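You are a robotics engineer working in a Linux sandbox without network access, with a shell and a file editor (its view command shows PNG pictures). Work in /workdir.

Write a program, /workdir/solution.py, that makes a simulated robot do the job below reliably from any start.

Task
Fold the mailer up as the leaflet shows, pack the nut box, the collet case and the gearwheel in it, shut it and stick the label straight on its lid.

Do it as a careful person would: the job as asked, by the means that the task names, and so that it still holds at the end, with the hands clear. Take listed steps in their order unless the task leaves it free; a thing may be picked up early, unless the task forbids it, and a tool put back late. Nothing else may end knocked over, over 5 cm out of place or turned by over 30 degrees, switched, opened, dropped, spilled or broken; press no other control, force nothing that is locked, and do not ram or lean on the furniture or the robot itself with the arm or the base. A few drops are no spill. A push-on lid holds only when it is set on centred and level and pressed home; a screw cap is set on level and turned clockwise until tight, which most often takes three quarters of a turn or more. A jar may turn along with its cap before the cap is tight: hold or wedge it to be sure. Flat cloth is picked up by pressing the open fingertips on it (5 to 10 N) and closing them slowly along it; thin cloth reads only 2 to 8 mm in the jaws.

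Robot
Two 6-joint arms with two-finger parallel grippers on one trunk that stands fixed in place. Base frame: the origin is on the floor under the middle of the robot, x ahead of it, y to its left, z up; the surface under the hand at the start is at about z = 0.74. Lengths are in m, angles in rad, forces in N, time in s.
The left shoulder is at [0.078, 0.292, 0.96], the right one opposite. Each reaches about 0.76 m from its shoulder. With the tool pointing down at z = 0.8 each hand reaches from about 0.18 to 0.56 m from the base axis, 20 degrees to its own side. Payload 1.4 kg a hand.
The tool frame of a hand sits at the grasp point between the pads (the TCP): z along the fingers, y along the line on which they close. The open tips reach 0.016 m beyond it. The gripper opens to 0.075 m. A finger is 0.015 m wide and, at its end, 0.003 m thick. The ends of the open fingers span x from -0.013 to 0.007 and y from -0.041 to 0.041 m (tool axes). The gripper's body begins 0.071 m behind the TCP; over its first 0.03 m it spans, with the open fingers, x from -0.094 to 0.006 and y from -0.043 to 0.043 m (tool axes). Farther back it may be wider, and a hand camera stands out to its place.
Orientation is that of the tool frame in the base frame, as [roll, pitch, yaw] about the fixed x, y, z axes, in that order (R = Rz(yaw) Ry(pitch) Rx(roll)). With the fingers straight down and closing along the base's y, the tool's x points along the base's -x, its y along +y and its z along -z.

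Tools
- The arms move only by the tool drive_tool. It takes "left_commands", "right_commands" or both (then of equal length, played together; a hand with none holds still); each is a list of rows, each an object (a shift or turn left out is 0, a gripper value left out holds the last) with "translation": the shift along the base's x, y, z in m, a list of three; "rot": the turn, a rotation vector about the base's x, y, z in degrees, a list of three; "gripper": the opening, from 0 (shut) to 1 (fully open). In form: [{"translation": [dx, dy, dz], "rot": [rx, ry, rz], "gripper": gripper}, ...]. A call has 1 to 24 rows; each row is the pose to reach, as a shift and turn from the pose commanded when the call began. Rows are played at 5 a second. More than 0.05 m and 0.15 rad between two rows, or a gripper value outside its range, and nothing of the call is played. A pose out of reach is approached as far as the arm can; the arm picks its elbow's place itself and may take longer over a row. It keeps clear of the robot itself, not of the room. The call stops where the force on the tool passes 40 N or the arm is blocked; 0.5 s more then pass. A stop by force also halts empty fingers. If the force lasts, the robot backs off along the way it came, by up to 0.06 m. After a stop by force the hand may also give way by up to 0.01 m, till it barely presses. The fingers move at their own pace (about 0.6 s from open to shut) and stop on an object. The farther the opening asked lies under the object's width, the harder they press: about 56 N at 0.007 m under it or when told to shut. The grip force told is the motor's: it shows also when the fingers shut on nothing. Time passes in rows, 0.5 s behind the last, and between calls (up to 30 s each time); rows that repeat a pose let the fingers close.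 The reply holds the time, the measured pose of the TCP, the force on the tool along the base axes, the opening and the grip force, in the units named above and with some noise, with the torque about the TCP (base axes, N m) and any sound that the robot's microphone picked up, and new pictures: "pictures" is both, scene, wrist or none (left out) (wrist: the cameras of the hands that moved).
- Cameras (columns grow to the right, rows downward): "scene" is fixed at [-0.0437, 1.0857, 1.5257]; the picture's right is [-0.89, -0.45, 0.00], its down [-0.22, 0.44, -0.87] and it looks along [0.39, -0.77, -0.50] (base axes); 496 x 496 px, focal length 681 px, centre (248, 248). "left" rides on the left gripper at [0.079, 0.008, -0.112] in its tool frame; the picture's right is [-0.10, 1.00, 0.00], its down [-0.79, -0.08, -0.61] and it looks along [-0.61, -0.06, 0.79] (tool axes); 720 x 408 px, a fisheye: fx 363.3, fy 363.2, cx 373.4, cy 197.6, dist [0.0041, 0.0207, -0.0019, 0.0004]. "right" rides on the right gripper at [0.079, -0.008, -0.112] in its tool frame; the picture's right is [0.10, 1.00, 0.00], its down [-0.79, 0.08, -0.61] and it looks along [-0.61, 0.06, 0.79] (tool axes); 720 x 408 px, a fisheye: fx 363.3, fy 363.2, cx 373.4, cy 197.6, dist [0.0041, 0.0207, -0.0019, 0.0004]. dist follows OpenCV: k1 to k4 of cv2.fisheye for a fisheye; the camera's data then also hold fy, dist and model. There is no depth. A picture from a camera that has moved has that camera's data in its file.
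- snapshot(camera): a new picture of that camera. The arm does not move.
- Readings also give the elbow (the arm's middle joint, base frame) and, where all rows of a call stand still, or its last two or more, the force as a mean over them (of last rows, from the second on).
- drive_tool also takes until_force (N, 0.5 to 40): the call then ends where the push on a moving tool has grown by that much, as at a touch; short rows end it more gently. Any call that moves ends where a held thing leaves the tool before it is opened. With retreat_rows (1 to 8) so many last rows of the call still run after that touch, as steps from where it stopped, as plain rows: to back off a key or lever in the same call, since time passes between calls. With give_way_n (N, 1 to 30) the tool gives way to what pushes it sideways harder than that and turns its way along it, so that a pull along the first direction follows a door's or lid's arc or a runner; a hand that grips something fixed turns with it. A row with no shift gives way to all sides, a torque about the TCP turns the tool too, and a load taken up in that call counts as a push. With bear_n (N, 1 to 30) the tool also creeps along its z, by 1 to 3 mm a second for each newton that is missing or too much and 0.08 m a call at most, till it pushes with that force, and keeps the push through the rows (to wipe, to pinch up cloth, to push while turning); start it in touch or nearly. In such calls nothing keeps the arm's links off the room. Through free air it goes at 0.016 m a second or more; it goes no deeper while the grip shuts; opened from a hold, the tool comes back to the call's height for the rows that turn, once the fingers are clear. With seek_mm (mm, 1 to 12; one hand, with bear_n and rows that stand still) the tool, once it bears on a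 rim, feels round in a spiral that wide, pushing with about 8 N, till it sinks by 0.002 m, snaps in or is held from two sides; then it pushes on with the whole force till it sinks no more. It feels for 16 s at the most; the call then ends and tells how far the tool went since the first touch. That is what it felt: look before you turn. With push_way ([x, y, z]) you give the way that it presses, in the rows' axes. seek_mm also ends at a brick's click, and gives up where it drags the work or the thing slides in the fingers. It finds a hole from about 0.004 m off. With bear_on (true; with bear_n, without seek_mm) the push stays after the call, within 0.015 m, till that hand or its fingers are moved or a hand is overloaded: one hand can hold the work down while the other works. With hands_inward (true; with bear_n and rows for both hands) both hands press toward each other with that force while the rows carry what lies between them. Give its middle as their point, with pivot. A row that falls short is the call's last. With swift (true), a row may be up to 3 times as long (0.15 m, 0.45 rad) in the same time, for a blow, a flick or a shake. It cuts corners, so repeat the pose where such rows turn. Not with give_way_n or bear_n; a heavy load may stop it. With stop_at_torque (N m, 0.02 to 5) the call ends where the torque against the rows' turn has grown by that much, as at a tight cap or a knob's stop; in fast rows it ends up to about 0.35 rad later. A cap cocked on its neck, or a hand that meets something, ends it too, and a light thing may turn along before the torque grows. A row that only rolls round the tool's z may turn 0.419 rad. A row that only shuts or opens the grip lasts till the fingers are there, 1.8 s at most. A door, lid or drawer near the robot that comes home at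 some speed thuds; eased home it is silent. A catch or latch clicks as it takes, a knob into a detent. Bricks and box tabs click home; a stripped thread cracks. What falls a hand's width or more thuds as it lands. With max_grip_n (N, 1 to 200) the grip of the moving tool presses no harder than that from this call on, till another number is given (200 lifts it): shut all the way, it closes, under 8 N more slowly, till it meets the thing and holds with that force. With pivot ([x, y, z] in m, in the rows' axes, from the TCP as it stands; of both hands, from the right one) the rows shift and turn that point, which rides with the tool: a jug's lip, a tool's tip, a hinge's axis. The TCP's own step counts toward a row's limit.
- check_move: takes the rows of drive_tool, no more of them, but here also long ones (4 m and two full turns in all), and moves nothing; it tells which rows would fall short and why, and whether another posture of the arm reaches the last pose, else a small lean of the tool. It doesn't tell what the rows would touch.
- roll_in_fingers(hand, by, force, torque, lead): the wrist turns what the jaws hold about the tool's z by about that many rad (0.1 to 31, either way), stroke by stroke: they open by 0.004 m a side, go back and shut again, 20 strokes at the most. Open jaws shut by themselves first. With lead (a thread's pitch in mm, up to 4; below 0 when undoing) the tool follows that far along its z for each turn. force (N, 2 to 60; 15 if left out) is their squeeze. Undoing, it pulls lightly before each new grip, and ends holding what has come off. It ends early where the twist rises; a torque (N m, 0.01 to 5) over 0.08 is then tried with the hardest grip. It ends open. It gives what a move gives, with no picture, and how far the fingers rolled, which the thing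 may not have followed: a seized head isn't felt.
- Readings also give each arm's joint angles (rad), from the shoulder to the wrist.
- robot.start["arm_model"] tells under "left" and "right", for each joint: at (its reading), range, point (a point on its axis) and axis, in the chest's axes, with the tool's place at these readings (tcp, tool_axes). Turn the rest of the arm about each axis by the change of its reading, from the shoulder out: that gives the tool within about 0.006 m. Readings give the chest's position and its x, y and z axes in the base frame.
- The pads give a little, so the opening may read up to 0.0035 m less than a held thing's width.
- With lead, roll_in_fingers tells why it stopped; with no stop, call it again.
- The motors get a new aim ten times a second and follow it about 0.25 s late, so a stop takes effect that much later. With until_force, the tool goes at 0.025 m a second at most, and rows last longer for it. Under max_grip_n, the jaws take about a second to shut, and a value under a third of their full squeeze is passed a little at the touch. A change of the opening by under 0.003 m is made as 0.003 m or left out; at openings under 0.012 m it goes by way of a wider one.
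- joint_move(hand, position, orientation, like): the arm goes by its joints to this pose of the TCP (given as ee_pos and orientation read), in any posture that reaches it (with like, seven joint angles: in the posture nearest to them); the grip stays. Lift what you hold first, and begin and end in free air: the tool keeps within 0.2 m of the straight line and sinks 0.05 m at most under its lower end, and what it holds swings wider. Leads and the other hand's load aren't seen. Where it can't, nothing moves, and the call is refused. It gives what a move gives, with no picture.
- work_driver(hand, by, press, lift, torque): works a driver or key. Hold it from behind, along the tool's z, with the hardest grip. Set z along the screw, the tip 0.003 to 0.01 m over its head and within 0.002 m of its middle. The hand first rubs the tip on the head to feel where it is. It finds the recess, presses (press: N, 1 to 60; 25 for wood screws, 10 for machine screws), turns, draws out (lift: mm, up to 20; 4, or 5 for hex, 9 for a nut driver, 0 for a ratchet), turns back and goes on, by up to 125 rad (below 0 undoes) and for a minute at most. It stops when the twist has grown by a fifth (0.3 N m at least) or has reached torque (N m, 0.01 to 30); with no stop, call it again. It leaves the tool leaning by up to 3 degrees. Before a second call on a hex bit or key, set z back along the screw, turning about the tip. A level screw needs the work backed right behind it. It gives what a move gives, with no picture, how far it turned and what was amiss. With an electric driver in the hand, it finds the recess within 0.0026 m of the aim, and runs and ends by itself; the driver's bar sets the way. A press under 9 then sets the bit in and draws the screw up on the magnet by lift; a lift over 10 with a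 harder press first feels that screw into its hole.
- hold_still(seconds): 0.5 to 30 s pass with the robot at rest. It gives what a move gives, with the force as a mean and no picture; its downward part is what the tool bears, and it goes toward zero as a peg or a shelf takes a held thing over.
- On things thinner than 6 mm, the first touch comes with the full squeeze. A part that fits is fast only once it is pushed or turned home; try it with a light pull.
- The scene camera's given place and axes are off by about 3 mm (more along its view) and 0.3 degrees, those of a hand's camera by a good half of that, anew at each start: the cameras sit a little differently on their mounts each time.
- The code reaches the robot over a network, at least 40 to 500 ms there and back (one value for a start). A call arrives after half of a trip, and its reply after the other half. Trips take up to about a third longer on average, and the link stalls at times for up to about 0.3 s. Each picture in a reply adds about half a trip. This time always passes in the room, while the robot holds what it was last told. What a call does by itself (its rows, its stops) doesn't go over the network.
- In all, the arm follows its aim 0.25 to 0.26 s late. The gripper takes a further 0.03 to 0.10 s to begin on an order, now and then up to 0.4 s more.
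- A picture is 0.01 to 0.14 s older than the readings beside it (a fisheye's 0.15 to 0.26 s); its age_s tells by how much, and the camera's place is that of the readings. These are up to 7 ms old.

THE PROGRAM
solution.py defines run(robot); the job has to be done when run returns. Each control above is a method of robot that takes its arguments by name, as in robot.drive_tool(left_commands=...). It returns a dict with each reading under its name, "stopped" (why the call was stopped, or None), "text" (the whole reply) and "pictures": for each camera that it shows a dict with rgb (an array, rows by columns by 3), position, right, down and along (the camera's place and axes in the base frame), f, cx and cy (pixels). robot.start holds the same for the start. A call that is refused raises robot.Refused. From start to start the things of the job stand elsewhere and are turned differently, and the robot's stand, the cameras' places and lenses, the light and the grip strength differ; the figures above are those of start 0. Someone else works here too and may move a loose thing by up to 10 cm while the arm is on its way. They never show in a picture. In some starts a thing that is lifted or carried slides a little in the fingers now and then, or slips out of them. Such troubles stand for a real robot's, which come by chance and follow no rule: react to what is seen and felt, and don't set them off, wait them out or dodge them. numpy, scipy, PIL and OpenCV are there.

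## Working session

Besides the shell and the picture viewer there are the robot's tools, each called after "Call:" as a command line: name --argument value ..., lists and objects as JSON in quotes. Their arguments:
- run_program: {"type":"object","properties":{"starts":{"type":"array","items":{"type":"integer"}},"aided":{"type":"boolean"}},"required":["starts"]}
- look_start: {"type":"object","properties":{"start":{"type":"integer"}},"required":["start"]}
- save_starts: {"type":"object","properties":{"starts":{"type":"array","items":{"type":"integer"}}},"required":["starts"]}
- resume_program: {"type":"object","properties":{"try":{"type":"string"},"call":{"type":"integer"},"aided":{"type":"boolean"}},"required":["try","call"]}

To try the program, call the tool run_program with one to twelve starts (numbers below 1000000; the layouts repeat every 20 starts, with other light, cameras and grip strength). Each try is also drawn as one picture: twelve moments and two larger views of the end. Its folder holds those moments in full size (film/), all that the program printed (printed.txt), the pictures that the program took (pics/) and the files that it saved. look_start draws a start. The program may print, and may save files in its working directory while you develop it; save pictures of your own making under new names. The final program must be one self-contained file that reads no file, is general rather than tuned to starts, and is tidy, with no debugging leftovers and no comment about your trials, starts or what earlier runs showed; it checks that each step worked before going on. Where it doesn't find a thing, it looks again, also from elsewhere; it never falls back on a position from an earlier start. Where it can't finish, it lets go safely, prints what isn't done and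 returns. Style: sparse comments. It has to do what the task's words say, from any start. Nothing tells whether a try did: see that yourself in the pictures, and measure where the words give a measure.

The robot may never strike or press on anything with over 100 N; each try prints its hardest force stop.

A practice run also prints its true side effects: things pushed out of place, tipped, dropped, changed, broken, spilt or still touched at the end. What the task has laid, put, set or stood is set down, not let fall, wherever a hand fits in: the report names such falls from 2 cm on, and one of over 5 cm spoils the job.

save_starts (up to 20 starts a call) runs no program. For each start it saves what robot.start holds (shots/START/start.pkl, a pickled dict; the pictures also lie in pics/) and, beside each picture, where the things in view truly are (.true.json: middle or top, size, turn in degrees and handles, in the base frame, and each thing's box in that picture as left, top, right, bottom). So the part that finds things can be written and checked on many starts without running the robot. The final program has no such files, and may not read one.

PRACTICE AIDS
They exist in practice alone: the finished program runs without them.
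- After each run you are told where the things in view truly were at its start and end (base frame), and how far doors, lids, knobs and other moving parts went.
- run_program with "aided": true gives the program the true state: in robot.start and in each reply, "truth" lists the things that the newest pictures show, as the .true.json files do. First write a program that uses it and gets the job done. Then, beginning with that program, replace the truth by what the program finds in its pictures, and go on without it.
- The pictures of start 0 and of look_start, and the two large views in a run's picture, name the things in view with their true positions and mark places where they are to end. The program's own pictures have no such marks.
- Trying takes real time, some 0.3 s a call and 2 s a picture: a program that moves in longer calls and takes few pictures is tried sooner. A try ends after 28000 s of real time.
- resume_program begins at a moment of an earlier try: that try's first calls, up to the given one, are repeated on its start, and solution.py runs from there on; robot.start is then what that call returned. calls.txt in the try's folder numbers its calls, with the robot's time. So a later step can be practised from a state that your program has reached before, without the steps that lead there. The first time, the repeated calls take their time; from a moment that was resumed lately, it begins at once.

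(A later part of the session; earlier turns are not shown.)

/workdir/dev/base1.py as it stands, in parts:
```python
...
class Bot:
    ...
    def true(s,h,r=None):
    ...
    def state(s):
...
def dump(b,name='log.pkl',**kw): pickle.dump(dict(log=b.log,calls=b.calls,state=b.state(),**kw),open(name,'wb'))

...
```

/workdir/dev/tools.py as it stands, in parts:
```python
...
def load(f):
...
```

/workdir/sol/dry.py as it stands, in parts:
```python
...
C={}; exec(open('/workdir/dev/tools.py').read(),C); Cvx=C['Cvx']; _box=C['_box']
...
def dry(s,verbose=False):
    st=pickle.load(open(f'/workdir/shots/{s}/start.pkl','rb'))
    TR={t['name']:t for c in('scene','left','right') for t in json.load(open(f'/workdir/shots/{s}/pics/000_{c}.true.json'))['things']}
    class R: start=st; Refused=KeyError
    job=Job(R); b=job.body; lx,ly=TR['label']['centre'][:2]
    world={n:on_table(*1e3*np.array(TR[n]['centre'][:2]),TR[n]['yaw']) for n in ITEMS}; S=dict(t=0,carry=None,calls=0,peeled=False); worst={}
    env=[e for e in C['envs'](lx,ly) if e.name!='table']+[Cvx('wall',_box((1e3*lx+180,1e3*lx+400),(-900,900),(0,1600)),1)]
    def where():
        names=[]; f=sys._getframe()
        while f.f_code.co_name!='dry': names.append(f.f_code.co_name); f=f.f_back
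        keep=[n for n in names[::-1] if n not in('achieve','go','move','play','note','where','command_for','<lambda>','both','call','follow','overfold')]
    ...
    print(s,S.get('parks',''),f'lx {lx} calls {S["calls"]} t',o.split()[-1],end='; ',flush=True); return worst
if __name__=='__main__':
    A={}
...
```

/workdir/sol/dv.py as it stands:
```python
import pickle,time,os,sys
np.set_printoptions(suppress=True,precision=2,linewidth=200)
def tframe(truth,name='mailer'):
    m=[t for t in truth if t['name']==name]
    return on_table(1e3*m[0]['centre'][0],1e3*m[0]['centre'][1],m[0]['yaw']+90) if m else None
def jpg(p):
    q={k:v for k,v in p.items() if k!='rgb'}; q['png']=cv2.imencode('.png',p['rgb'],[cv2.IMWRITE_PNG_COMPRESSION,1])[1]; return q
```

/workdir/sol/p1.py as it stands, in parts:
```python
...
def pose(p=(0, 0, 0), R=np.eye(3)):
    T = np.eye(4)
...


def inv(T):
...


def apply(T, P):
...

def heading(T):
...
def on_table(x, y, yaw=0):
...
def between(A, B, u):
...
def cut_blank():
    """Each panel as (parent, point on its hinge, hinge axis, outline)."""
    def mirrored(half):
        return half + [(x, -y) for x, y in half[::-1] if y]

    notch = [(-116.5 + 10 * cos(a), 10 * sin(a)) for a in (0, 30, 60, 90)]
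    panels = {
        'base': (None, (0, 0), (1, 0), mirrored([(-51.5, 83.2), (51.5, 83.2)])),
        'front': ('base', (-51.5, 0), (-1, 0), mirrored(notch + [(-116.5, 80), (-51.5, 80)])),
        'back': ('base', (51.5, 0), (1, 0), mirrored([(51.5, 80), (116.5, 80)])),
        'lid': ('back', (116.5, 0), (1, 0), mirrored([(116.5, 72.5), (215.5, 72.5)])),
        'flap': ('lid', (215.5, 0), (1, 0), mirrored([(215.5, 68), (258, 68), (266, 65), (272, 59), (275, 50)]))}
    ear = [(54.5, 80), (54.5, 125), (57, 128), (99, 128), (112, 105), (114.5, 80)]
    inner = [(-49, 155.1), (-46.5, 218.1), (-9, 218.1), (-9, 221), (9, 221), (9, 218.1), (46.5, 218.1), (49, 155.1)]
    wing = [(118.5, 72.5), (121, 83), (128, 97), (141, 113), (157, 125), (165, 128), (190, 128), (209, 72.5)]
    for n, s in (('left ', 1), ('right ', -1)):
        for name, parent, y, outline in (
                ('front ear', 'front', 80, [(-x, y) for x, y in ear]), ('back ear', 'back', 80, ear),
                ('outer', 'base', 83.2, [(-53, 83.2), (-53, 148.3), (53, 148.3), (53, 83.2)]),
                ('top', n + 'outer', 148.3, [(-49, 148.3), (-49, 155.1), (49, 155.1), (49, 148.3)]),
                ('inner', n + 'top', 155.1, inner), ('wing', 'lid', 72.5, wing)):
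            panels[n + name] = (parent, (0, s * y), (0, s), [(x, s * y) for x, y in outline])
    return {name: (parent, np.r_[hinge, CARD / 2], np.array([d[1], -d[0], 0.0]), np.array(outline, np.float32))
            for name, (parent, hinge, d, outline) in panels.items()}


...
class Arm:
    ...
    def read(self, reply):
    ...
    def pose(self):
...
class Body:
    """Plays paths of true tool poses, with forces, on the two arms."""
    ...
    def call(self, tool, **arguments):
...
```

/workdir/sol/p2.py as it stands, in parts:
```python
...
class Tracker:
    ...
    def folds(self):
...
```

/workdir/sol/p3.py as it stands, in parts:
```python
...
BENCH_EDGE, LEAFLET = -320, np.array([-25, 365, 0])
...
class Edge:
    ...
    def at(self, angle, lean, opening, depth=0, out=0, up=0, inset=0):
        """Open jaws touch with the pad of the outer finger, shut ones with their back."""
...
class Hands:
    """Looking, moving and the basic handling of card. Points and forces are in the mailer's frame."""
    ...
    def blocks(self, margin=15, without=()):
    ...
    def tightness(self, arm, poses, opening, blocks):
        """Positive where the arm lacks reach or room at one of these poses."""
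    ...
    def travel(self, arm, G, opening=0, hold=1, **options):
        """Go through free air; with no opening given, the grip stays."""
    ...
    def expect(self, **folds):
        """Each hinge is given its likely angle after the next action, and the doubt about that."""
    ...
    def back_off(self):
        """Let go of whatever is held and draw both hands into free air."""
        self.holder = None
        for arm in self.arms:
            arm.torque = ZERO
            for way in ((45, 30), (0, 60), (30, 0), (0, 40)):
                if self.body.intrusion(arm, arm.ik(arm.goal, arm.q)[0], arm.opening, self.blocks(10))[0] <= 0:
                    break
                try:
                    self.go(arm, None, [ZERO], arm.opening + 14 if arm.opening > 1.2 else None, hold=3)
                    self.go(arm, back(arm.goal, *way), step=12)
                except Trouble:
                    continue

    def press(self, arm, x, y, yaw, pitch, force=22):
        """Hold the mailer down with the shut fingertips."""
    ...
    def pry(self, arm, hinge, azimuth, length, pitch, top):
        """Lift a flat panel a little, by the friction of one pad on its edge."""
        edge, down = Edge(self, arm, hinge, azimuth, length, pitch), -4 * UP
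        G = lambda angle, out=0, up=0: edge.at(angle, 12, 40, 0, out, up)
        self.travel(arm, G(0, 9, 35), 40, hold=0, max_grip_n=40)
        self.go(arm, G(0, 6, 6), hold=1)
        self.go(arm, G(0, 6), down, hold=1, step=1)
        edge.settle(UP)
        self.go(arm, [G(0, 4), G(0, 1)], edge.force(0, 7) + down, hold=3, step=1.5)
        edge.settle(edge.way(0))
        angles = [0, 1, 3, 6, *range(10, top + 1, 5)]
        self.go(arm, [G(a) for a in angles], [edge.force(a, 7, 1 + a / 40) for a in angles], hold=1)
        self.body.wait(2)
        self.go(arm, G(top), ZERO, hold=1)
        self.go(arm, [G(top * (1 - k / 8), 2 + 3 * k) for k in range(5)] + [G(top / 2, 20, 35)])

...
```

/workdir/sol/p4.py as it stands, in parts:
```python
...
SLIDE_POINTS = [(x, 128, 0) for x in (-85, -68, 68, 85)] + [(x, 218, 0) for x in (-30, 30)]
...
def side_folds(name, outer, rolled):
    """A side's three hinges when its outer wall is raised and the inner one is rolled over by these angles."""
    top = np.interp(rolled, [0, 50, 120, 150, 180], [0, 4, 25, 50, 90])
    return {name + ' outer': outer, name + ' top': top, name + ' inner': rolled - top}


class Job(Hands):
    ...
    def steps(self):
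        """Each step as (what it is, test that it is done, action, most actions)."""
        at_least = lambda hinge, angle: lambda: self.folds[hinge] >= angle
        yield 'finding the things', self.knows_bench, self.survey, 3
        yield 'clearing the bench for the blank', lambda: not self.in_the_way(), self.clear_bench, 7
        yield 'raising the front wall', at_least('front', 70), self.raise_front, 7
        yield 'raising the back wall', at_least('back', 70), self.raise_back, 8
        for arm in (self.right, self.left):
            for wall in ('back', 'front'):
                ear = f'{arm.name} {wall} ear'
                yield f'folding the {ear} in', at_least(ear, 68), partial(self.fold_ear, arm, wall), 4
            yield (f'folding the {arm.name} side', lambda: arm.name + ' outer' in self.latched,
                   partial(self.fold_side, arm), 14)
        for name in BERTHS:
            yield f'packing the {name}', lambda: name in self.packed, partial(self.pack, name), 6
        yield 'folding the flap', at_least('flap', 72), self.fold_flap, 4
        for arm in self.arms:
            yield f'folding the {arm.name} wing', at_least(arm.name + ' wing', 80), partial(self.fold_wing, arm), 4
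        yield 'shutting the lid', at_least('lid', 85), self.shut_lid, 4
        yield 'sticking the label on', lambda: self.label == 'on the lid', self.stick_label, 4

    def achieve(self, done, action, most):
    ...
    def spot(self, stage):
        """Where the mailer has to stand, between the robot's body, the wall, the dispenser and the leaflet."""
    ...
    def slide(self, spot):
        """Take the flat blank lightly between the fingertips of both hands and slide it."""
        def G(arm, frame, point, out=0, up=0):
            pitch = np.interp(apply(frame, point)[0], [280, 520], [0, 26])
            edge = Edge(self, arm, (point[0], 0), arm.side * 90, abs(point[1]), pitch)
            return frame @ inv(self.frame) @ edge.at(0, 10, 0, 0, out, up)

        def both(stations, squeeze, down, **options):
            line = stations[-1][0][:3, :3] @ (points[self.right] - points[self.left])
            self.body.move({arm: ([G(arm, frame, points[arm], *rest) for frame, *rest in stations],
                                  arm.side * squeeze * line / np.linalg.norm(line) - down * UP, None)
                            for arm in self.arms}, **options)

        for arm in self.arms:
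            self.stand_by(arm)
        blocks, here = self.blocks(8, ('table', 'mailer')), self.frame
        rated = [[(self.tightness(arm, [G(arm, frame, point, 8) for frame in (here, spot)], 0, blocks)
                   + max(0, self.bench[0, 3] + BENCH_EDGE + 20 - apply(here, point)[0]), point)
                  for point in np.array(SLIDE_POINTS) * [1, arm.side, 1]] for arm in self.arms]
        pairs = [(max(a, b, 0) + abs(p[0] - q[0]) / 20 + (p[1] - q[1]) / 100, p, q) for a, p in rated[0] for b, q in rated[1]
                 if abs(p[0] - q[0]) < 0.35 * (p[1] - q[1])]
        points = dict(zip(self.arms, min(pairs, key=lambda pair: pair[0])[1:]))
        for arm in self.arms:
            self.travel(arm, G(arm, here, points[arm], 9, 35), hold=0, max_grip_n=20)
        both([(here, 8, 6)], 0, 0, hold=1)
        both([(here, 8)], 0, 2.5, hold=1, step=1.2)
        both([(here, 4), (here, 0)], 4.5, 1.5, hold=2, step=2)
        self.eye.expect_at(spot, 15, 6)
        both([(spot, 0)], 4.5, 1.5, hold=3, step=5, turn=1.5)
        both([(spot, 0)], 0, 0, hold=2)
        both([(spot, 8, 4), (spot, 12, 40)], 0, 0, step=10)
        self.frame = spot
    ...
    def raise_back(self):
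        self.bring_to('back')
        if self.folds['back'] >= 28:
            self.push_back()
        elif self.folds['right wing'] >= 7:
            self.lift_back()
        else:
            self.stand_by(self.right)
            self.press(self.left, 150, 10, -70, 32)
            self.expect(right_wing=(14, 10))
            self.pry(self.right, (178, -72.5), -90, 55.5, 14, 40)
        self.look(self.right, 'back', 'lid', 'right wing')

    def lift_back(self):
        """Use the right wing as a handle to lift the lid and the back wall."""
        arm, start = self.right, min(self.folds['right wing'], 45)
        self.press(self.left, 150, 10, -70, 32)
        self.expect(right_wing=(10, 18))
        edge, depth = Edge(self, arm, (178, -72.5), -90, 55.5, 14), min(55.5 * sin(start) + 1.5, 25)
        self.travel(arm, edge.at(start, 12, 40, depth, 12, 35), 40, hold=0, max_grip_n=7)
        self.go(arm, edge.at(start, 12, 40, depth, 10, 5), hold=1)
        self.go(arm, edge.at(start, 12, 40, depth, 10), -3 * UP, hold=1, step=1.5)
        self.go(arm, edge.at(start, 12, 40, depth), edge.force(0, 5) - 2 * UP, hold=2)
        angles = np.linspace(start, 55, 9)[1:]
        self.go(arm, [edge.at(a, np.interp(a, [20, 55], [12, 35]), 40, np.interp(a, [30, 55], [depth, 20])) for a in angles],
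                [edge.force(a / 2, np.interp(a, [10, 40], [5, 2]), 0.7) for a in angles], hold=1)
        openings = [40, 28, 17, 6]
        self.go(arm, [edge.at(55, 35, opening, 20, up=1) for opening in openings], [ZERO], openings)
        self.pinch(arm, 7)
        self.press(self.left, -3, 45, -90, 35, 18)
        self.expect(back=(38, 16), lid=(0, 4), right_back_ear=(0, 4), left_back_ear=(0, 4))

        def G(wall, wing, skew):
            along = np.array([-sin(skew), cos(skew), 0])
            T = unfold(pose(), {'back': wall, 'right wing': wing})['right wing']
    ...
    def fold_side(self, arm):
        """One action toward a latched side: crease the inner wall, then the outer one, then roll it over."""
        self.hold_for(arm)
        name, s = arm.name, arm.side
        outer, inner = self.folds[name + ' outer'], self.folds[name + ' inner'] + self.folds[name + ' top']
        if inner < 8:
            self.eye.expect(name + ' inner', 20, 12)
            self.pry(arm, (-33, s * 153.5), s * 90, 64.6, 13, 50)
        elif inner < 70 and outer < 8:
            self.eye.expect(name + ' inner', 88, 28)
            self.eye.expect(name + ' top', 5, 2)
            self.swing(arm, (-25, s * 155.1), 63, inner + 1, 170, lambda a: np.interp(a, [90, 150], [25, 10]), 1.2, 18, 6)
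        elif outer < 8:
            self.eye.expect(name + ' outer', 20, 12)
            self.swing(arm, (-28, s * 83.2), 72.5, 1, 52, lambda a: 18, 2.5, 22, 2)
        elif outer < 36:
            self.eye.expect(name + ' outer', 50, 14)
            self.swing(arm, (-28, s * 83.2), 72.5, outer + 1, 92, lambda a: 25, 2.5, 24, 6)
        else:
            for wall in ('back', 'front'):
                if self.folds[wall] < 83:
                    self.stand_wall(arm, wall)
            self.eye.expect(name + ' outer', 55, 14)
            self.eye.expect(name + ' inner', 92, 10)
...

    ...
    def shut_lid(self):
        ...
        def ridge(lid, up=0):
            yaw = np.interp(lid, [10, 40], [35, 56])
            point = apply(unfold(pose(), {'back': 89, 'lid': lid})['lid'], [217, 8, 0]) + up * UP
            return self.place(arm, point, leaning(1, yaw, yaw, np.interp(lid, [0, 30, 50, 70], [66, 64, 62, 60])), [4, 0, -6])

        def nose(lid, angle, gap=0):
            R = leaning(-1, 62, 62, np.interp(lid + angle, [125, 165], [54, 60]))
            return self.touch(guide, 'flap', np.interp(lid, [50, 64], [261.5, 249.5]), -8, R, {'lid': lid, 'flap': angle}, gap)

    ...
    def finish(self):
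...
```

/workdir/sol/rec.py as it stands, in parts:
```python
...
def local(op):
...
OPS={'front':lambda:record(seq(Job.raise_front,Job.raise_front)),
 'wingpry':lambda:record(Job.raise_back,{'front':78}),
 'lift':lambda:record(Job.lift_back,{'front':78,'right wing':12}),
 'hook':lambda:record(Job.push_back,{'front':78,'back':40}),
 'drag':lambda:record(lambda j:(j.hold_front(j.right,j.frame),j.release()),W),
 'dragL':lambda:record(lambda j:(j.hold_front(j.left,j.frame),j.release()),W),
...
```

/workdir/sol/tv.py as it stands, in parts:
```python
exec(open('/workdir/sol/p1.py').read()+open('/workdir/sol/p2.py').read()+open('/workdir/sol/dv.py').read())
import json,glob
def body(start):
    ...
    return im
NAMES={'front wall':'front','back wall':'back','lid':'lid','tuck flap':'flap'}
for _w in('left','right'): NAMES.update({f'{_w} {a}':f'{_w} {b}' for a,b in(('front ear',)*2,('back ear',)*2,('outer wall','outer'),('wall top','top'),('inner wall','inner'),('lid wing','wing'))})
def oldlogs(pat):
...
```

```bash
cd /workdir/sol; cat > t23.py <<'E'
from opt import *
import dry
def m(T): T=T.copy(); T[:3,3]/=1e3; return T
src=open('p4.py').read()
for a,b in((8,-8),(14,-20),(20,-25)):
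    exec(src.replace("[217, 8, 0]",f"[217, {a}, 0]").replace("249.5]), -8,",f"249.5]), {b},")); import rec; rec.Job=Job
    op=OPS['lid'](); last={}; o=[]
    for n,G,f,tq,c,op_,new in op:
        last[n]=G
        if len(last)==2: o.append(n[0]+'%d'%(1e3*C['dist'](C['pieces'](m(last['left']),0),apply(last['right'],local(0))/1e3)[0]))
    print(a,b,*o)
for s in(2,10,12,17):
    st=pickle.load(open(f'/workdir/shots/{s}/start.pkl','rb')); R.start=st
    TR={t['name']:t for c in('scene','left','right') for t in json.load(open(f'/workdir/shots/{s}/pics/000_{c}.true.json'))['things']}
    j=Job(R); j.frame=tframe(list(TR.values())); j.bench=on_table(*1e3*np.array(TR['label']['centre'][:2])); j.stand_by=lambda a:0; spot=j.spot('front')@pose([6,0,0])
    def tr(*a,**k):
        L=sys._getframe(1).f_locals; print(s,[p[:2] for p in L['points'].values()]); bl=L['blocks']
        for arm in j.arms: print('  ',[(p[:2].tolist(),[round(j.tightness(arm,[L['G'](arm,F,p,8)],0,bl)) for F in(j.frame,spot)]) for v,p in L['rated'][arm.side<0]])
        raise KeyError
    j.travel=tr
    try: j.slide(spot)
    except KeyError: pass
E
export OMP_NUM_THREADS=1 OPENBLAS_NUM_THREADS=1; python3 t23.py
```

```text
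8 -8 r46 r29 r17 r4 r3 r4 l-2 l-3 r3 l0 r9 r22 r37 l31 l29 l34 l35 l35 l33 l32 l32 l35 l35
14 -20 r56 r39 r27 r15 r13 r15 l10 l8 r15 l9 r19 r34 r47 l41 l39 l45 l46 l46 l42 l40 l40 l44 l46
20 -25 r63 r46 r33 r21 r21 r23 l18 l16 r21 l15 r26 r41 r53 l48 l45 l50 l50 l49 l46 l43 l43 l48 l50
2 [array([ 30, 218]), array([  68, -128])]
   [([-85, 128], [46, -3]), ([-68, 128], [31, -3]), ([68, 128], [-3, 36]), ([85, 128], [-3, 48]), ([-30, 218], [43, -3]), ([30, 218], [7, 10])]
   [([-85, -128], [-3, -3]), ([-68, -128], [5, -3]), ([68, -128], [10, 12]), ([85, -128], [11, 15]), ([-30, -218], [24, 14]), ([30, -218], [38, 24])]
10 [array([-30, 218]), array([  68, -128])]
   [([-85, 128], [-3, -3]), ([-68, 128], [-3, -3]), ([68, 128], [19, 36]), ([85, 128], [18, 48]), ([-30, 218], [-3, -3]), ([30, 218], [34, 10])]
   [([-85, -128], [47, -3]), ([-68, -128], [36, -3]), ([68, -128], [-3, 12]), ([85, -128], [-3, 15]), ([-30, -218], [41, 14]), ([30, -218], [7, 24])]
12 [array([ 68, 128]), array([  68, -128])]
   [([-85, 128], [-3, -3]), ([-68, 128], [-3, -3]), ([68, 128], [-3, 6]), ([85, 128], [-3, 18]), ([-30, 218], [-3, -3]), ([30, 218], [11, -3])]
   [([-85, -128], [7, -3]), ([-68, -128], [7, -3]), ([68, -128], [-3, 2]), ([85, -128], [-3, 9]), ([-30, -218], [7, -3]), ([30, -218], [-3, 10])]
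17 [array([ 30, 218]), array([  68, -128])]
   [([-85, 128], [7, -3]), ([-68, 128], [7, -3]), ([68, 128], [-3, 36]), ([85, 128], [1, 48]), ([-30, 218], [4, -3]), ([30, 218], [-3, 10])]
   [([-85, -128], [33, -3]), ([-68, -128], [16, -3]), ([68, -128], [-3, 12]), ([85, -128], [-3, 15]), ([-30, -218], [4, 14]), ([30, -218], [9, 24])]
```

```bash
cd /workdir/sol; python3 - <<'E'
s=open('p4.py').read()
s=s.replace("[217, 8, 0]","[217, 18, 0]").replace("249.5]), -8,","249.5]), -24,")
s=s.replace("edge.at(0, 10, 0, 0, out, up)","edge.at(0, 10, 56, 0, out, up)").replace("self.travel(arm, G(arm, here, points[arm], 9, 35), hold=0, max_grip_n=20)","self.travel(arm, G(arm, here, points[arm], 9, 35), 56, hold=0, max_grip_n=40)")
a=s.index("        blocks, here = self.blocks(8"); b=s.index("        for arm in self.arms:\n            self.travel(arm, G(arm, here")
s=s[:a]+'''        blocks, here, choices = self.blocks(8, ('table', 'mailer')), self.frame, []
        for share in (1, 0.7, 0.4):
            end = between(here, spot, share)
            rated = [[(max(self.tightness(arm, [G(arm, frame, point, 8) for frame in (here, end)], 56, blocks),
                           self.bench[0, 3] + BENCH_EDGE + 20 - apply(here, point)[0]), point)
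                      for point in np.array(SLIDE_POINTS) * [1, arm.side, 1]] for arm in self.arms]
            choices += [(max(a, b, 0) + abs(p[0] - q[0]) / 30 + (p[1] - q[1]) / 100 - 10 * share, end, p, q)
                        for a, p in rated[0] for b, q in rated[1] if abs(p[0] - q[0]) < 0.35 * (p[1] - q[1])]
        _, spot, *points = min(choices, key=lambda choice: choice[0])
        points = dict(zip(self.arms, points))
'''+s[b:]
s=s.replace("self.pry(arm, (-33, s * 153.5), s * 90, 64.6, 13, 50)","self.pry(arm, (-33, s * 153.5), s * 90, 64.6, 12, 50)")
s=s.replace("edge.at(start, 12, 40, depth","edge.at(start, 12, 54, depth").replace("depth, 12, 35), 40, hold=0","depth, 12, 35), 54, hold=0").replace("[12, 35]), 40, np.interp","[12, 35]), 54, np.interp").replace("openings = [40, 28, 17, 6]","openings = [54, 41, 28, 17, 6]")
s=s.replace("self.press(self.left, 150, 10, -70, 32)","self.press(self.left, 150, 18, -70, 32)")
open('p4.py','w').write(s)
s=open('p3.py').read()
s=s.replace("edge.at(angle, 12, 40, 0, out, up)","edge.at(angle, 12, 54, 0, out, up)").replace("G(0, 9, 35), 40, hold=0","G(0, 9, 35), 54, hold=0")
open('p3.py','w').write(s)
E
export OMP_NUM_THREADS=1 OPENBLAS_NUM_THREADS=1; time python3 dry.py 2 10 12 17 5 18 15 1 14 0; sed -n '/^def pry/,/^def /p' ../dev/ops*.py | head -40
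```

```text
10 c lx 0.46 calls 656 t 1825; 2 ccp lx 0.46 calls 684 t 1874; 12 c lx 0.51 calls 635 t 1753; 17 cc lx 0.46 calls 659 t 1834; 5 cp lx 0.46 calls 647 t 1781; 18 c lx 0.51 calls 636 t 1762; 15 cc lx 0.51 calls 652 t 1805; 1 cc lx 0.51 calls 649 t 1792; 14 c lx 0.61 calls 607 t 1672; 0  lx 0.61 calls 578 t 1589; fold_ear l item 14:6 0:7
fold_ear r label 12:10 18:10 15:10 1:10
fold_ear.bring_to.hold_front r dev5 2:-9
fold_ear.bring_to.release r dev5 2:-14 17:-6
fold_ear.look.travel r dev5 2:-8
fold_side.pry r label 2:6 10:6 17:6 5:6
fold_side.swing r label 2:10 10:10 17:10 5:10
fold_wing.fold_in.travel r dev3 2:-6
pack l dev2 2:-8
pack.bring_to.hold_front r dev5 2:-10
pack.hold_front.pinch r dev5 2:-9
pack.travel l slab 5:2
raise_back.lift_back r dev3 2:-9
raise_back.lift_back r disp 2:8 10:8 17:8 5:8
raise_back.lift_back.pinch r disp 2:9 10:9 17:9 5:9
raise_back.pry r disp 2:8 10:8 17:8 5:8
raise_front.bring_to.slide r label 2:11
stick_label.press_lid l dev2 2:-6
def pry(j,h,hinge,az,length,pitch,top=50,lean=12,push=7):
    """The pad of the open gripper lifts a flat panel by friction on its edge."""
    e=Edge(j,h,hinge,az,length,pitch); down=-4*UP; W=lambda a,out=0,up=0:e.at(a,lean,0,out,up)
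    j.go(h,[W(0,9,50),W(0,6,6)],e.op,f=(0,0,0),hold=1,max_grip_n=40)
    j.go(h,W(0,6),f=down,hold=1,step=0.001); e.zero(UP)
    j.go(h,[W(0,4),W(0,1)],f=e.force(0,push)+down,hold=3,step=0.0015); j.see('contact',h,False); e.zero(e.u(0))
    A=[0,1,3,6]+list(range(10,top+1,5))
    j.go(h,[W(a) for a in A],f=[e.force(a,push,1+a/40) for a in A],hold=1); ok=j.grip(h)>0.6; j.see('top',h)
    if ok: j.wait(2)
    j.go(h,W(top),f=(0,0,0),hold=1)
    j.go(h,[W(a,2+3*k) for k,a in enumerate(np.linspace(top,top*0.5,5))]+[W(top/2,20,35)],hold=1)
    return ok
def pack(j,xy,yaw,y,width):
real	1m34.406s
user	3m1.733s
sys	0m1.672s
```

```bash
cd /workdir/sol; cat > wrap.py <<'E'


# ================================================================ dev wrapper
import pickle, sys, traceback, time
NAMES={'front wall':'front','back wall':'back','lid':'lid','tuck flap':'flap'}
for _w in('left','right'): NAMES.update({f'{_w} {a}':f'{_w} {b}' for a,b in(('front ear',)*2,('back ear',)*2,('outer wall','outer'),('wall top','top'),('inner wall','inner'),('lid wing','wing'))})
class Done(BaseException): pass
LOG=dict(calls=[],sees=[],acts=[],finds=[]); D=dict(n=0,t=0,truth=None,job=None,folds={})
ARMKEYS='q reading opening grip command goal force torque contact cast in_step'.split()
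def dump_job(job):
    import copy
    d={k:v for k,v in vars(job).items() if k not in('body','left','right','arms','eye','holder','start')}
    return copy.deepcopy(dict(job=d,holder=job.holder and job.holder.name,state=job.eye.state,doubt=job.eye.doubt,clicks=job.body.clicks,arms=[{k:getattr(a,k) for k in ARMKEYS} for a in job.arms]))
def load_job(job,s):
    import copy; s=copy.deepcopy(s)
    vars(job).update(s['job']); job.holder=s['holder'] and getattr(job,s['holder']); job.eye.state[:]=s['state']; job.eye.doubt=s['doubt']; job.body.clicks=s['clicks']
    for a,d in zip(job.arms,s['arms']): vars(a).update(d)
def stack():
    names=[]; f=sys._getframe(2)
    while f and f.f_code.co_name not in('achieve','run'):
        if f.f_code.co_name not in('go','move','play','<lambda>','both','_call','_see','act','_find','<genexpr>'): names.append(f'{f.f_code.co_name}:{f.f_lineno}')
        f=f.f_back
    return names[::-1]
def tfolds(truth): return {NAMES[t['name'][7:]]:t['now'] for t in truth or [] if t['name'][7:] in NAMES and 'now' in t}
def tframe(truth,name='mailer'):
    m=[t for t in truth or [] if t['name']==name]
    return on_table(1e3*m[0]['centre'][0],1e3*m[0]['centre'][1],m[0]['yaw']+90*(name=='mailer')) if m else None
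_real_call,_real_see,_real_find=Body.call,Hands.see,find_thing
def _call(body,tool,**k):
    if tool=='hold_still' and SCENE and k['seconds']>=2 and 'latch' not in ''.join(stack()): _call(body,'snapshot',camera='scene')
    if tool=='drive_tool' and any(w in ''.join(stack()[-2:]) for w in FILM): k['pictures']='scene'
    r=_real_call(body,tool,**k); D['n']+=1; D['t']=r.get('clock',D['t']); D['truth']=r.get('truth') if r.get('pictures') else None; job=D['job']
    LOG['calls'].append(dict(n=D['n'],t=D['t'],tool=tool,where=stack(),stopped=r.get('stopped'),heard=re.findall('heard.*',r['text']),truth=D['truth'],frame=job.frame,moved=[h[0] for h in('left','right') if h+'_commands' in k],
        arms={a.name[0]:dict(goal=a.goal,pose=a.pose(),contact=a.contact,force=a.force,felt=r.get(a.name+'_wrist_force'),opening=a.opening,grip=a.grip,q=a.q) for a in body.arms}))
    if D['t']>TMAX: raise Done
    return r
def _see(job,view,flat=False):
    before=dump_job(job); t=time.process_time(); ok=_real_see(job,view,flat); tf=tfolds(D['truth']); fixed=[]; folds=dict(job.folds)
    for h,v in tf.items():
        if FIX and abs(job.folds[h]-v)>FIX: job.eye.expect(h,v,2); fixed.append(h)
    job.folds=job.eye.folds
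    LOG['sees'].append(dict(n=D['n'],t=D['t'],arm=view.arm.name,flat=flat,before=before,ok=ok,fit=getattr(job.eye,'fit',0),frame=job.frame,folds=folds,doubt=np.sqrt(np.diag(job.eye.doubt)),truth=D['truth'],tf=tf,TF=tframe(D['truth']),fixed=fixed,where=stack(),cpu=time.process_time()-t,state=job.eye.state.copy()))
    return ok
def _find(view,name,h,where):
    T=_real_find(view,name,h,where); LOG['finds'].append(dict(n=D['n'],arm=view.arm.name,name=name,h=h,T=T,true=tframe(D['truth'],name),where=stack(),job=dump_job(D['job']) if T is None or name=='label' else None)); return T
Body.call,Hands.see,find_thing=_call,_see,_find
def save(): pickle.dump(LOG,open('log.pkl','wb'))
def run(robot):
    start=CP['start'] if CP else {k:v for k,v in robot.start.items() if k not in('pictures','truth')}
    class R:
        def __getattr__(s,k): return start if k=='start' else getattr(robot,k)
    LOG['start']=start; job=D['job']=Job(R()); end='finished'
    if CP: load_job(job,CP['cp']); D['n']=CP['n']
    try:
        for i,(what,done,action,most) in enumerate(job.steps()):
            if CP and i<CP['step']: continue
            if i>LAST: end='last'; break
            def act():
                e=dict(step=i,what=what,n=D['n'],t=D['t'],cp=dump_job(job),trouble=None); LOG['acts'].append(e); save()
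                try: action()
                except (Trouble,robot.Refused) as x:
                    e['trouble']=str(x)[:150]+' @'+'.'.join(f'{f.name}:{f.lineno}' for f in traceback.extract_tb(x.__traceback__)[1:] if f.name not in('go','move','play'))+f' n{D["n"]}'
                    if SCENE: job.body.call('snapshot',camera='scene')
                    raise
            if not job.achieve(done,act,most): end='NOT DONE '+what; break
        else: job.finish()
    except Done: end='time at '+what
    except Exception: end=traceback.format_exc()[-500:]
    LOG['end']=end; LOG['last']=dump_job(job); save()
    print(f'{end} t{D["t"]:.0f} troubles {sum(bool(a["trouble"]) for a in LOG["acts"])}')
E
cat > mk <<'E'
#!/usr/bin/env python3
# mk [final] | mk KEY=VALUE ... [cp=RUN:N]
import sys,pickle,base64,glob,py_compile
src=''.join(open(f'/workdir/sol/p{i}.py').read() for i in(1,2,3,4)); O=dict(TMAX='4000',LAST='99',FIX='12',SCENE='1',FILM='()',CP='None'); extra=''
if sys.argv[1:]!=['final']:
    for a in sys.argv[1:]:
        k,v=a.split('=',1)
        if k=='cp':
            r,n=v.split(':'); L=pickle.load(open(glob.glob(f'/workdir/runs/{r}/log.pkl')[0],'rb')); e=[e for e in L['acts'] if e['n']<=int(n)][-1]
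            O['CP']='pickle.loads(__import__("base64").b64decode(%r))'%base64.b64encode(pickle.dumps(dict(start=L['start'],cp=e['cp'],n=e['n'],step=e['step']))); print('resume at call',e['n'],e['what'])
        elif k=='x': extra=open(v).read()
        else: O[k]=v
    src+=open('/workdir/sol/wrap.py').read()+''.join(f'{k}={v}\n' for k,v in O.items())+extra
open('/workdir/solution.py','w').write(src); py_compile.compile('/workdir/solution.py',doraise=True)
E
chmod +x mk
cat > rp.py <<'E'
# rp.py RUNGLOB [a|s|c N0 N1|f]: actions / sees / calls / finds
import sys,pickle,glob,os
exec(open('/workdir/sol/p1.py').read()); np.set_printoptions(suppress=True,precision=1,linewidth=200)
def sh(h): return h.replace('left ','L').replace('right ','R').replace('front ear','fe').replace('back ear','be').replace('outer','o').replace('inner','i').replace('wing','w').replace('top','t')
def logs(pat):
    for f in sorted(glob.glob(f'/workdir/runs/{pat}*/log.pkl'),key=lambda f:(f.split('/')[-2].split('_')[0],int(f.split('start')[-1].split('/')[0].split('_')[0])%20)): yield f.split('/')[-2],pickle.load(open(f,'rb'))
def v(x): return '('+','.join('%.0f'%a for a in x)+')'
def seeline(e):
    d='' if e['TF'] is None else v([*(e['frame']-e['TF'])[:2,3],heading(e['frame'])-heading(e['TF'])])
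    return f"n{e['n']}{e['arm'][0]}{'' if e['ok'] else ' FAIL'} {e['fit']:.2f} {d} "+' '.join(f"{sh(h)} {e['folds'][h]:.0f}/{t:.0f}" for h,t in e['tf'].items() if abs(e['folds'][h]-t)>5)
def changes(L):
    cur={}; out=[]
    for i,a in enumerate(L['acts']):
        n1=L['acts'][i+1]['n'] if i+1<len(L['acts']) else 1e9; old=dict(cur); peak={}
        for c in L['calls']:
            if a['n']<c['n']<=n1 and c['truth']:
                for t in c['truth']:
                    k=NAMES.get(t['name'][7:])
                    if k and 'now' in t: cur[k]=t['now']; peak[k]=max(peak.get(k,-9),t['now'])
        out.append((a,n1,' '.join(f"{sh(k)}{x:.0f}"+(f"^{peak[k]:.0f}" if peak[k]>x+8 else '') for k,x in cur.items() if abs(x-old.get(k,0))>4 or peak.get(k,0)>max(x,old.get(k,0))+8)))
    return out
NAMES={'front wall':'front','back wall':'back','lid':'lid','tuck flap':'flap'}
for _w in('left','right'): NAMES.update({f'{_w} {a}':f'{_w} {b}' for a,b in(('front ear',)*2,('back ear',)*2,('outer wall','outer'),('wall top','top'),('inner wall','inner'),('lid wing','wing'))})
if __name__=='__main__':
  mode=(sys.argv[2:] or ['a'])[0]; n0,n1=map(int,sys.argv[3:5]) if sys.argv[3:] else (0,99999)
  for name,L in logs(sys.argv[1]):
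    print('==',name,L.get('end','')[-300:],'t%.0f'%L['calls'][-1]['t'])
    if mode=='a':
        print(' | '.join(f"{a['step']}@{a['n']} {ch}"+(f" !!{a['trouble']}" if a['trouble'] else '') for a,_,ch in changes(L) if n0<=a['step']<=n1))
    if mode in'sS':
        o=[seeline(e) for e in L['sees'] if n0<=e['n']<=n1 and (mode=='S' or not e['ok'] or any(abs(e['folds'][h]-t)>7 for h,t in e['tf'].items()))]; print(len(L['sees']),'; '.join(o))
    if mode=='f':
        print('; '.join(f"n{e['n']} {e['name'][:3]} "+('none' if e['T'] is None else 'untrue'+v(e['T'][:2,3]) if e['true'] is None else v([*(e['T']-e['true'])[:2,3],(heading(e['T'])-heading(e['true'])+90)%180-90][:2 if e['name'][0]=='g' else 3])) for e in L['finds'] if n0<=e['n']<=n1 and (e['T'] is not None or e['true'] is not None)))
    if mode=='c':
        for c in L['calls']:
            if n0<=c['n']<=n1:
                o=f"{c['n']} {c['t']:.0f} {'.'.join(c['where'][-2:])} {c['tool'][:4] if c['tool']!='drive_tool' else ''}"; R=c['frame'][:3,:3]
                for h in c['moved']:
                    a=c['arms'][h]; g=apply(a['goal'],a['contact']); o+=f" {h}{v(apply(inv(c['frame']),g))} lag{v((g-apply(a['pose'],a['contact']))@R)} f{v(a['force']@R)} o{a['opening']:.0f}"
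                tf={NAMES[t['name'][7:]]:t['now'] for t in c['truth'] or [] if t['name'][7:] in NAMES and 'now' in t}
                m=[t for t in c['truth'] or [] if t['name']=='mailer']
                if m: o+=' M'+v([1e3*m[0]['centre'][0]-c['frame'][0,3],1e3*m[0]['centre'][1]-c['frame'][1,3],m[0]['yaw']+90-heading(c['frame']),m[0].get('tilt',0)])
                print(o,' '.join(f'{sh(k)}{x:.0f}' for k,x in tf.items() if abs(x)>3 and abs(x-90)>2.5),c['stopped'] or '',*c['heard'])
E
./mk TMAX=330
```

```text
(no output)
```

Call:
run_program --starts '[9,2,14,10]' --aided true

```text
start 9: the program ran to its end; ended at 298 s after 129 calls; force stops 0; side effects: spares box is still touched; picture: runs/097_start9/film.png
truly, at the start (base frame, m): mailer middle [0.38, -0.086, 0.741], turned -84.0 degrees; nut box middle [0.446, 0.284, 0.748], turned 22.0 degrees; mailer inside top [0.384, -0.085, 0.743], turned -84.0 degrees; collet case middle [0.367, 0.377, 0.748], turned -94.0 degrees; gearwheel middle [0.304, 0.219, 0.748], turned -131.0 degrees; label middle [0.56, -0.28, 0.806], turned -90.0 degrees; mailer left inner wall middle [0.36, 0.1, 0.741], turned to -0.0 degrees (shut 90.0, open 0.0); mailer front wall middle [0.296, -0.095, 0.741], turned to 0.0 degrees (shut 90.0, open 0.0); mailer left wall top middle [0.364, 0.065, 0.741], turned to -0.0 degrees (shut 90.0, open 0.0); mailer left front ear middle [0.287, 0.007, 0.741], turned to -0.0 degrees (shut 90.0, open 0.0); mailer left outer wall middle [0.367, 0.03, 0.741], turned to -0.0 degrees (shut 90.0, open 0.0); mailer right front ear middle [0.308, -0.197, 0.741], turned to -0.0 degrees (shut 90.0, open 0.0); mailer left back ear middle [0.451, 0.025, 0.741], turned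 to 0.0 degrees (shut 90.0, open 0.0); mailer right outer wall middle [0.392, -0.201, 0.741], turned to -0.0 degrees (shut 90.0, open 0.0); mailer back wall middle [0.463, -0.077, 0.741], turned to -0.0 degrees (shut 90.0, open 0.0); leaflet middle [0.634, 0.293, 0.873], turned -91.0 degrees
truly, at the end (base frame, m): mailer middle [0.387, -0.087, 0.742], turned -80.0 degrees; nut box middle [0.446, 0.284, 0.748], turned 22.0 degrees; mailer inside top [0.39, -0.087, 0.743], turned -80.0 degrees; collet case middle [0.367, 0.377, 0.748], turned -94.0 degrees; gearwheel middle [0.305, 0.256, 0.748], turned -142.0 degrees; label middle [0.56, -0.28, 0.806], turned -90.0 degrees; mailer left outer wall middle [0.367, 0.027, 0.742], turned to 0.1 degrees (shut 90.0, open 0.0); mailer left back ear middle [0.451, 0.028, 0.742], turned to 0.1 degrees (shut 90.0, open 0.0); mailer left wall top middle [0.361, 0.063, 0.742], turned to -0.0 degrees (shut 90.0, open 0.0); mailer left inner wall middle [0.355, 0.097, 0.742], turned to -0.0 degrees (shut 90.0, open 0.0); mailer back wall middle [0.47, -0.073, 0.742], turned to 0.0 degrees (shut 90.0, open 0.0); mailer left front ear middle [0.288, 0.0, 0.742], turned to 0.0 degrees (shut 90.0, open 0.0); mailer front wall middle [0.304, -0.101, 0.742], turned to 0.6 degrees (shut 90.0, open 0.0); mailer left lid wing middle [0.534, 0.035, 0.742], turned to 0.1 degrees (shut 90.0, open 0.0); mailer lid middle [0.551, -0.059, 0.742], turned to -0.0 degrees (shut 90.0, open 0.0); mailer right inner wall middle [0.418, -0.271, 0.742], turned to -0.0 degrees (shut 90.0, open 0.0)
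truly, parts that move: mailer left inner wall turns from 90 (shut) to 0 (open) degrees: -0 at the start, -0 to -0 on the way, -0 at the end; mailer front wall turns from 90 (shut) to 0 (open) degrees: 0 at the start, 0 to 0.6 on the way, 0.6 at the end; mailer left wall top turns from 90 (shut) to 0 (open) degrees: -0 at the start, -0 to -0 on the way, -0 at the end; mailer left front ear turns from 90 (shut) to 0 (open) degrees: -0 at the start, -0 to -0 on the way, 0 at the end; mailer left outer wall turns from 90 (shut) to 0 (open) degrees: -0 at the start, -0 to 0.2 on the way, 0.1 at the end; mailer right front ear turns from 90 (shut) to 0 (open) degrees: -0 at the start, -0 to -0 on the way, -0 at the end; mailer left back ear turns from 90 (shut) to 0 (open) degrees: 0 at the start, 0 to 0.2 on the way, 0.1 at the end; mailer right outer wall turns from 90 (shut) to 0 (open) degrees: -0 at the start, -0 to -0 on the way, 0 at the end
NOT DONE raising the front wall t298 troubles 0

start 2: the program ran to its end; ended at 333 s after 124 calls; force stops 0; side effects: spares box is still touched; picture: runs/097_start2/film.png
truly, at the start (base frame, m): mailer middle [0.296, -0.203, 0.741], turned -60.0 degrees; nut box middle [0.288, 0.187, 0.748], turned -130.0 degrees; mailer inside top [0.299, -0.201, 0.743], turned -60.0 degrees; collet case middle [0.292, 0.31, 0.748], turned -179.0 degrees; gearwheel middle [0.255, 0.098, 0.748], turned 174.0 degrees; label middle [0.46, -0.38, 0.806], turned -90.0 degrees; mailer back wall middle [0.368, -0.161, 0.741], turned to -0.0 degrees (shut 90.0, open 0.0); mailer right back ear middle [0.418, -0.25, 0.741], turned to 0.0 degrees (shut 90.0, open 0.0); mailer right outer wall middle [0.354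, -0.303, 0.741], turned to -0.0 degrees (shut 90.0, open 0.0); mailer left inner wall middle [0.202, -0.042, 0.741], turned to -0.0 degrees (shut 90.0, open 0.0); mailer front wall middle [0.223, -0.245, 0.741], turned to 0.0 degrees (shut 90.0, open 0.0); mailer right wall top middle [0.372, -0.334, 0.741], turned to -0.0 degrees (shut 90.0, open 0.0); mailer lid middle [0.439, -0.119, 0.741], turned to -0.0 degrees (shut 90.0, open 0.0); mailer left back ear middle [0.315, -0.073, 0.741], turned to 0.0 degrees (shut 90.0, open 0.0); mailer left wall top middle [0.219, -0.072, 0.741], turned to -0.0 degrees (shut 90.0, open 0.0); mailer right front ear middle [0.276, -0.333, 0.741], turned to -0.0 degrees (shut 90.0, open 0.0)
truly, at the end (base frame, m): mailer middle [0.367, -0.19, 0.742], turned -83.0 degrees; nut box middle [0.288, 0.187, 0.748], turned -130.0 degrees; mailer inside top [0.371, -0.189, 0.743], turned -83.0 degrees; collet case middle [0.292, 0.31, 0.748], turned -179.0 degrees; gearwheel middle [0.359, 0.236, 0.748], turned -175.0 degrees; label middle [0.46, -0.38, 0.806], turned -90.0 degrees; mailer left outer wall middle [0.353, -0.075, 0.742], turned to 0.7 degrees (shut 90.0, open 0.0); mailer left back ear middle [0.437, -0.078, 0.742], turned to 1.4 degrees (shut 90.0, open 0.0); mailer left wall top middle [0.349, -0.039, 0.742], turned to 0.0 degrees (shut 90.0, open 0.0); mailer back wall middle [0.451, -0.18, 0.742], turned to 0.0 degrees (shut 90.0, open 0.0); mailer left inner wall middle [0.345, -0.004, 0.743], turned to 0.0 degrees (shut 90.0, open 0.0); mailer left front ear middle [0.273, -0.098, 0.742], turned to 0.7 degrees (shut 90.0, open 0.0); mailer front wall middle [0.284, -0.2, 0.742], turned to -0.0 degrees (shut 90.0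, open 0.0); mailer left lid wing middle [0.52, -0.075, 0.742], turned to 1.2 degrees (shut 90.0, open 0.0); mailer right front ear middle [0.297, -0.301, 0.742], turned to -0.0 degrees (shut 90.0, open 0.0); mailer right outer wall middle [0.381, -0.305, 0.742], turned to 0.0 degrees (shut 90.0, open 0.0)
truly, parts that move: mailer back wall turns from 90 (shut) to 0 (open) degrees: -0 at the start, -0 to -0 on the way, 0 at the end; mailer right back ear turns from 90 (shut) to 0 (open) degrees: 0 at the start, 0 to 0.1 on the way, 0.1 at the end; mailer right outer wall turns from 90 (shut) to 0 (open) degrees: -0 at the start, -0.1 to 0.1 on the way, 0 at the end; mailer left inner wall turns from 90 (shut) to 0 (open) degrees: -0 at the start, -0.1 to -0 on the way, 0 at the end; mailer front wall turns from 90 (shut) to 0 (open) degrees: 0 at the start, 0 to 0.3 on the way, -0 at the end; mailer right wall top turns from 90 (shut) to 0 (open) degrees: -0 at the start, -0 to 0.1 on the way, 0.1 at the end; mailer lid turns from 90 (shut) to 0 (open) degrees: -0 at the start, -0 to -0 on the way, -0 at the end; mailer left back ear turns from 90 (shut) to 0 (open) degrees: 0 at the start, 0 to 1.4 on the way, 1.4 at the end
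time at raising the front wall t333 troubles 0

start 14: the program ran to its end; ended at 331 s after 135 calls; force stops 0; side effects: spares box is still touched; spares box right dust is still touched; spares box flap is still touched; picture: runs/097_start14/film.png
truly, at the start (base frame, m): mailer middle [0.4, -0.089, 0.741], turned -108.0 degrees; nut box middle [0.391, 0.203, 0.748], turned 142.0 degrees; mailer inside top [0.403, -0.09, 0.743], turned -108.0 degrees; collet case middle [0.435, 0.286, 0.748], turned 78.0 degrees; gearwheel middle [0.397, 0.403, 0.748], turned 139.0 degrees; label middle [0.61, -0.28, 0.806], turned -90.0 degrees; mailer right front ear middle [0.289, -0.16, 0.741], turned to -0.0 degrees (shut 90.0, open 0.0); mailer front wall middle [0.32, -0.062, 0.741], turned to 0.0 degrees (shut 90.0, open 0.0); mailer right outer wall middle [0.363, -0.199, 0.741], turned to -0.0 degrees (shut 90.0, open 0.0); mailer right wall top middle [0.352, -0.233, 0.741], turned to -0.0 degrees (shut 90.0, open 0.0); mailer right inner wall middle [0.341, -0.266, 0.741], turned to -0.0 degrees (shut 90.0, open 0.0); mailer right back ear middle [0.446, -0.212, 0.741], turned to 0.0 degrees (shut 90.0, open 0.0); mailer back wall middle [0.48, -0.115, 0.741], turned to -0.0 degrees (shut 90.0, open 0.0); mailer left front ear middle [0.354, 0.035, 0.741], turned to -0.0 degrees (shut 90.0, open 0.0); mailer left outer wall middle [0.436, 0.021, 0.741], turned to -0.0 degrees (shut 90.0, open 0.0); mailer left back ear middle [0.51, -0.017, 0.741], turned to 0.0 degrees (shut 90.0, open 0.0)
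truly, at the end (base frame, m): mailer middle [0.359, -0.048, 0.742], turned -90.0 degrees; nut box middle [0.327, 0.258, 0.748], turned 111.0 degrees; mailer inside top [0.363, -0.048, 0.743], turned -90.0 degrees; collet case middle [0.435, 0.286, 0.748], turned 78.0 degrees; gearwheel middle [0.397, 0.403, 0.748], turned 139.0 degrees; label middle [0.61, -0.28, 0.806], turned -90.0 degrees; mailer right lid wing middle [0.427, -0.144, 0.855], turned to 1.1 degrees (shut 90.0, open 0.0); mailer left outer wall middle [0.359, 0.068, 0.742], turned to 0.2 degrees (shut 90.0, open 0.0); mailer left front ear middle [0.301, 0.054, 0.772], turned to -12.9 degrees (shut 90.0, open 0.0); mailer left back ear middle [0.417, 0.055, 0.772], turned to 1.4 degrees (shut 90.0, open 0.0); mailer front wall middle [0.305, -0.048, 0.774], turned to 86.6 degrees (shut 90.0, open 0.0); mailer back wall middle [0.417, -0.048, 0.773], turned to 77.7 degrees (shut 90.0, open 0.0); mailer left wall top middle [0.359, 0.104, 0.742], turned to 0.0 degrees (shut 90.0, open 0.0); mailer right back ear middle [0.416, -0.151, 0.772], turned to 0.5 degrees (shut 90.0, open 0.0); mailer left lid wing middle [0.428, 0.048, 0.855], turned to 1.4 degrees (shut 90.0, open 0.0); mailer lid middle [0.428, -0.048, 0.855], turned to 7.8 degrees (shut 90.0, open 0.0)
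truly, parts that move: mailer right front ear turns from 90 (shut) to 0 (open) degrees: -0 at the start, -28.1 to -0 on the way, -13 at the end; mailer front wall turns from 90 (shut) to 0 (open) degrees: 0 at the start, 0 to 147.2 on the way, 86.6 at the end; mailer right outer wall turns from 90 (shut) to 0 (open) degrees: -0 at the start, -0 to 0.4 on the way, 0.2 at the end; mailer right wall top turns from 90 (shut) to 0 (open) degrees: -0 at the start, -0.3 to -0 on the way, -0.2 at the end; mailer right inner wall turns from 90 (shut) to 0 (open) degrees: -0 at the start, -0.2 to -0 on the way, -0.2 at the end; mailer right back ear turns from 90 (shut) to 0 (open) degrees: 0 at the start, 0 to 0.6 on the way, 0.5 at the end; mailer back wall turns from 90 (shut) to 0 (open) degrees: -0 at the start, -0 to 77.7 on the way, 77.7 at the end; mailer left front ear turns from 90 (shut) to 0 (open) degrees: -0 at the start, -28.1 to 2.8 on the way, -12.9 at the end
time at raising the back wall t331 troubles 0

start 10: the program ran to its end; ended at 334 s after 124 calls; force stops 0; side effects: none; picture: runs/097_start10/film.png
truly, at the start (base frame, m): mailer middle [0.282, 0.015, 0.741], turned -116.0 degrees; nut box middle [0.24, 0.485, 0.748], turned -72.0 degrees; mailer inside top [0.286, 0.013, 0.743], turned -116.0 degrees; collet case middle [0.284, 0.281, 0.748], turned -121.0 degrees; gearwheel middle [0.379, 0.378, 0.748], turned 174.0 degrees; label middle [0.46, -0.23, 0.806], turned -90.0 degrees; mailer back wall middle [0.358, -0.023, 0.741], turned to -0.0 degrees (shut 90.0, open 0.0); mailer front wall middle [0.207, 0.052, 0.741], turned to 0.0 degrees (shut 90.0, open 0.0); mailer right outer wall middle [0.231, -0.089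, 0.741], turned to -0.0 degrees (shut 90.0, open 0.0); mailer right back ear middle [0.311, -0.114, 0.741], turned to 0.0 degrees (shut 90.0, open 0.0); mailer right front ear middle [0.163, -0.041, 0.741], turned to -0.0 degrees (shut 90.0, open 0.0); mailer right wall top middle [0.215, -0.122, 0.741], turned to -0.0 degrees (shut 90.0, open 0.0); mailer left outer wall middle [0.333, 0.119, 0.741], turned to -0.0 degrees (shut 90.0, open 0.0); mailer left back ear middle [0.402, 0.07, 0.741], turned to 0.0 degrees (shut 90.0, open 0.0); mailer left front ear middle [0.254, 0.143, 0.741], turned to -0.0 degrees (shut 90.0, open 0.0); mailer lid middle [0.432, -0.059, 0.741], turned to -0.0 degrees (shut 90.0, open 0.0)
truly, at the end (base frame, m): mailer middle [0.282, 0.015, 0.742], turned -116.0 degrees; nut box middle [0.24, 0.485, 0.748], turned -72.0 degrees; mailer inside top [0.286, 0.013, 0.743], turned -116.0 degrees; collet case middle [0.258, 0.351, 0.748], turned 111.0 degrees; gearwheel middle [0.379, 0.378, 0.748], turned 174.0 degrees; label middle [0.46, -0.23, 0.806], turned -90.0 degrees; mailer left inner wall middle [0.365, 0.182, 0.742], turned to -0.0 degrees (shut 90.0, open 0.0); mailer left wall top middle [0.349, 0.151, 0.742], turned to 0.3 degrees (shut 90.0, open 0.0); mailer left outer wall middle [0.333, 0.119, 0.742], turned to -0.0 degrees (shut 90.0, open 0.0); mailer left front ear middle [0.254, 0.143, 0.742], turned to 0.0 degrees (shut 90.0, open 0.0); mailer left back ear middle [0.402, 0.07, 0.742], turned to -0.0 degrees (shut 90.0, open 0.0); mailer front wall middle [0.207, 0.052, 0.742], turned to 0.0 degrees (shut 90.0, open 0.0); leaflet middle [0.536, 0.361, 0.873], turned -88.0 degrees; mailer left lid wing middle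 [0.474, 0.027, 0.742], turned to -0.0 degrees (shut 90.0, open 0.0); mailer back wall middle [0.358, -0.023, 0.742], turned to -0.0 degrees (shut 90.0, open 0.0); mailer right lid wing middle [0.389, -0.145, 0.742], turned to -0.0 degrees (shut 90.0, open 0.0)
truly, parts that move: mailer back wall turns from 90 (shut) to 0 (open) degrees: -0 at the start, -0 to -0 on the way, -0 at the end; mailer front wall turns from 90 (shut) to 0 (open) degrees: 0 at the start, 0 to 0 on the way, 0 at the end; mailer right outer wall turns from 90 (shut) to 0 (open) degrees: -0 at the start, -0 to -0 on the way, -0 at the end; mailer right back ear turns from 90 (shut) to 0 (open) degrees: 0 at the start, 0 to 0 on the way, -0 at the end; mailer right front ear turns from 90 (shut) to 0 (open) degrees: -0 at the start, -0 to -0 on the way, 0 at the end; mailer right wall top turns from 90 (shut) to 0 (open) degrees: -0 at the start, -0 to -0 on the way, -0 at the end; mailer left outer wall turns from 90 (shut) to 0 (open) degrees: -0 at the start, -0 to -0 on the way, -0 at the end; mailer left back ear turns from 90 (shut) to 0 (open) degrees: 0 at the start, 0 to 0 on the way, -0 at the end
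time at raising the front wall t334 troubles 4
```

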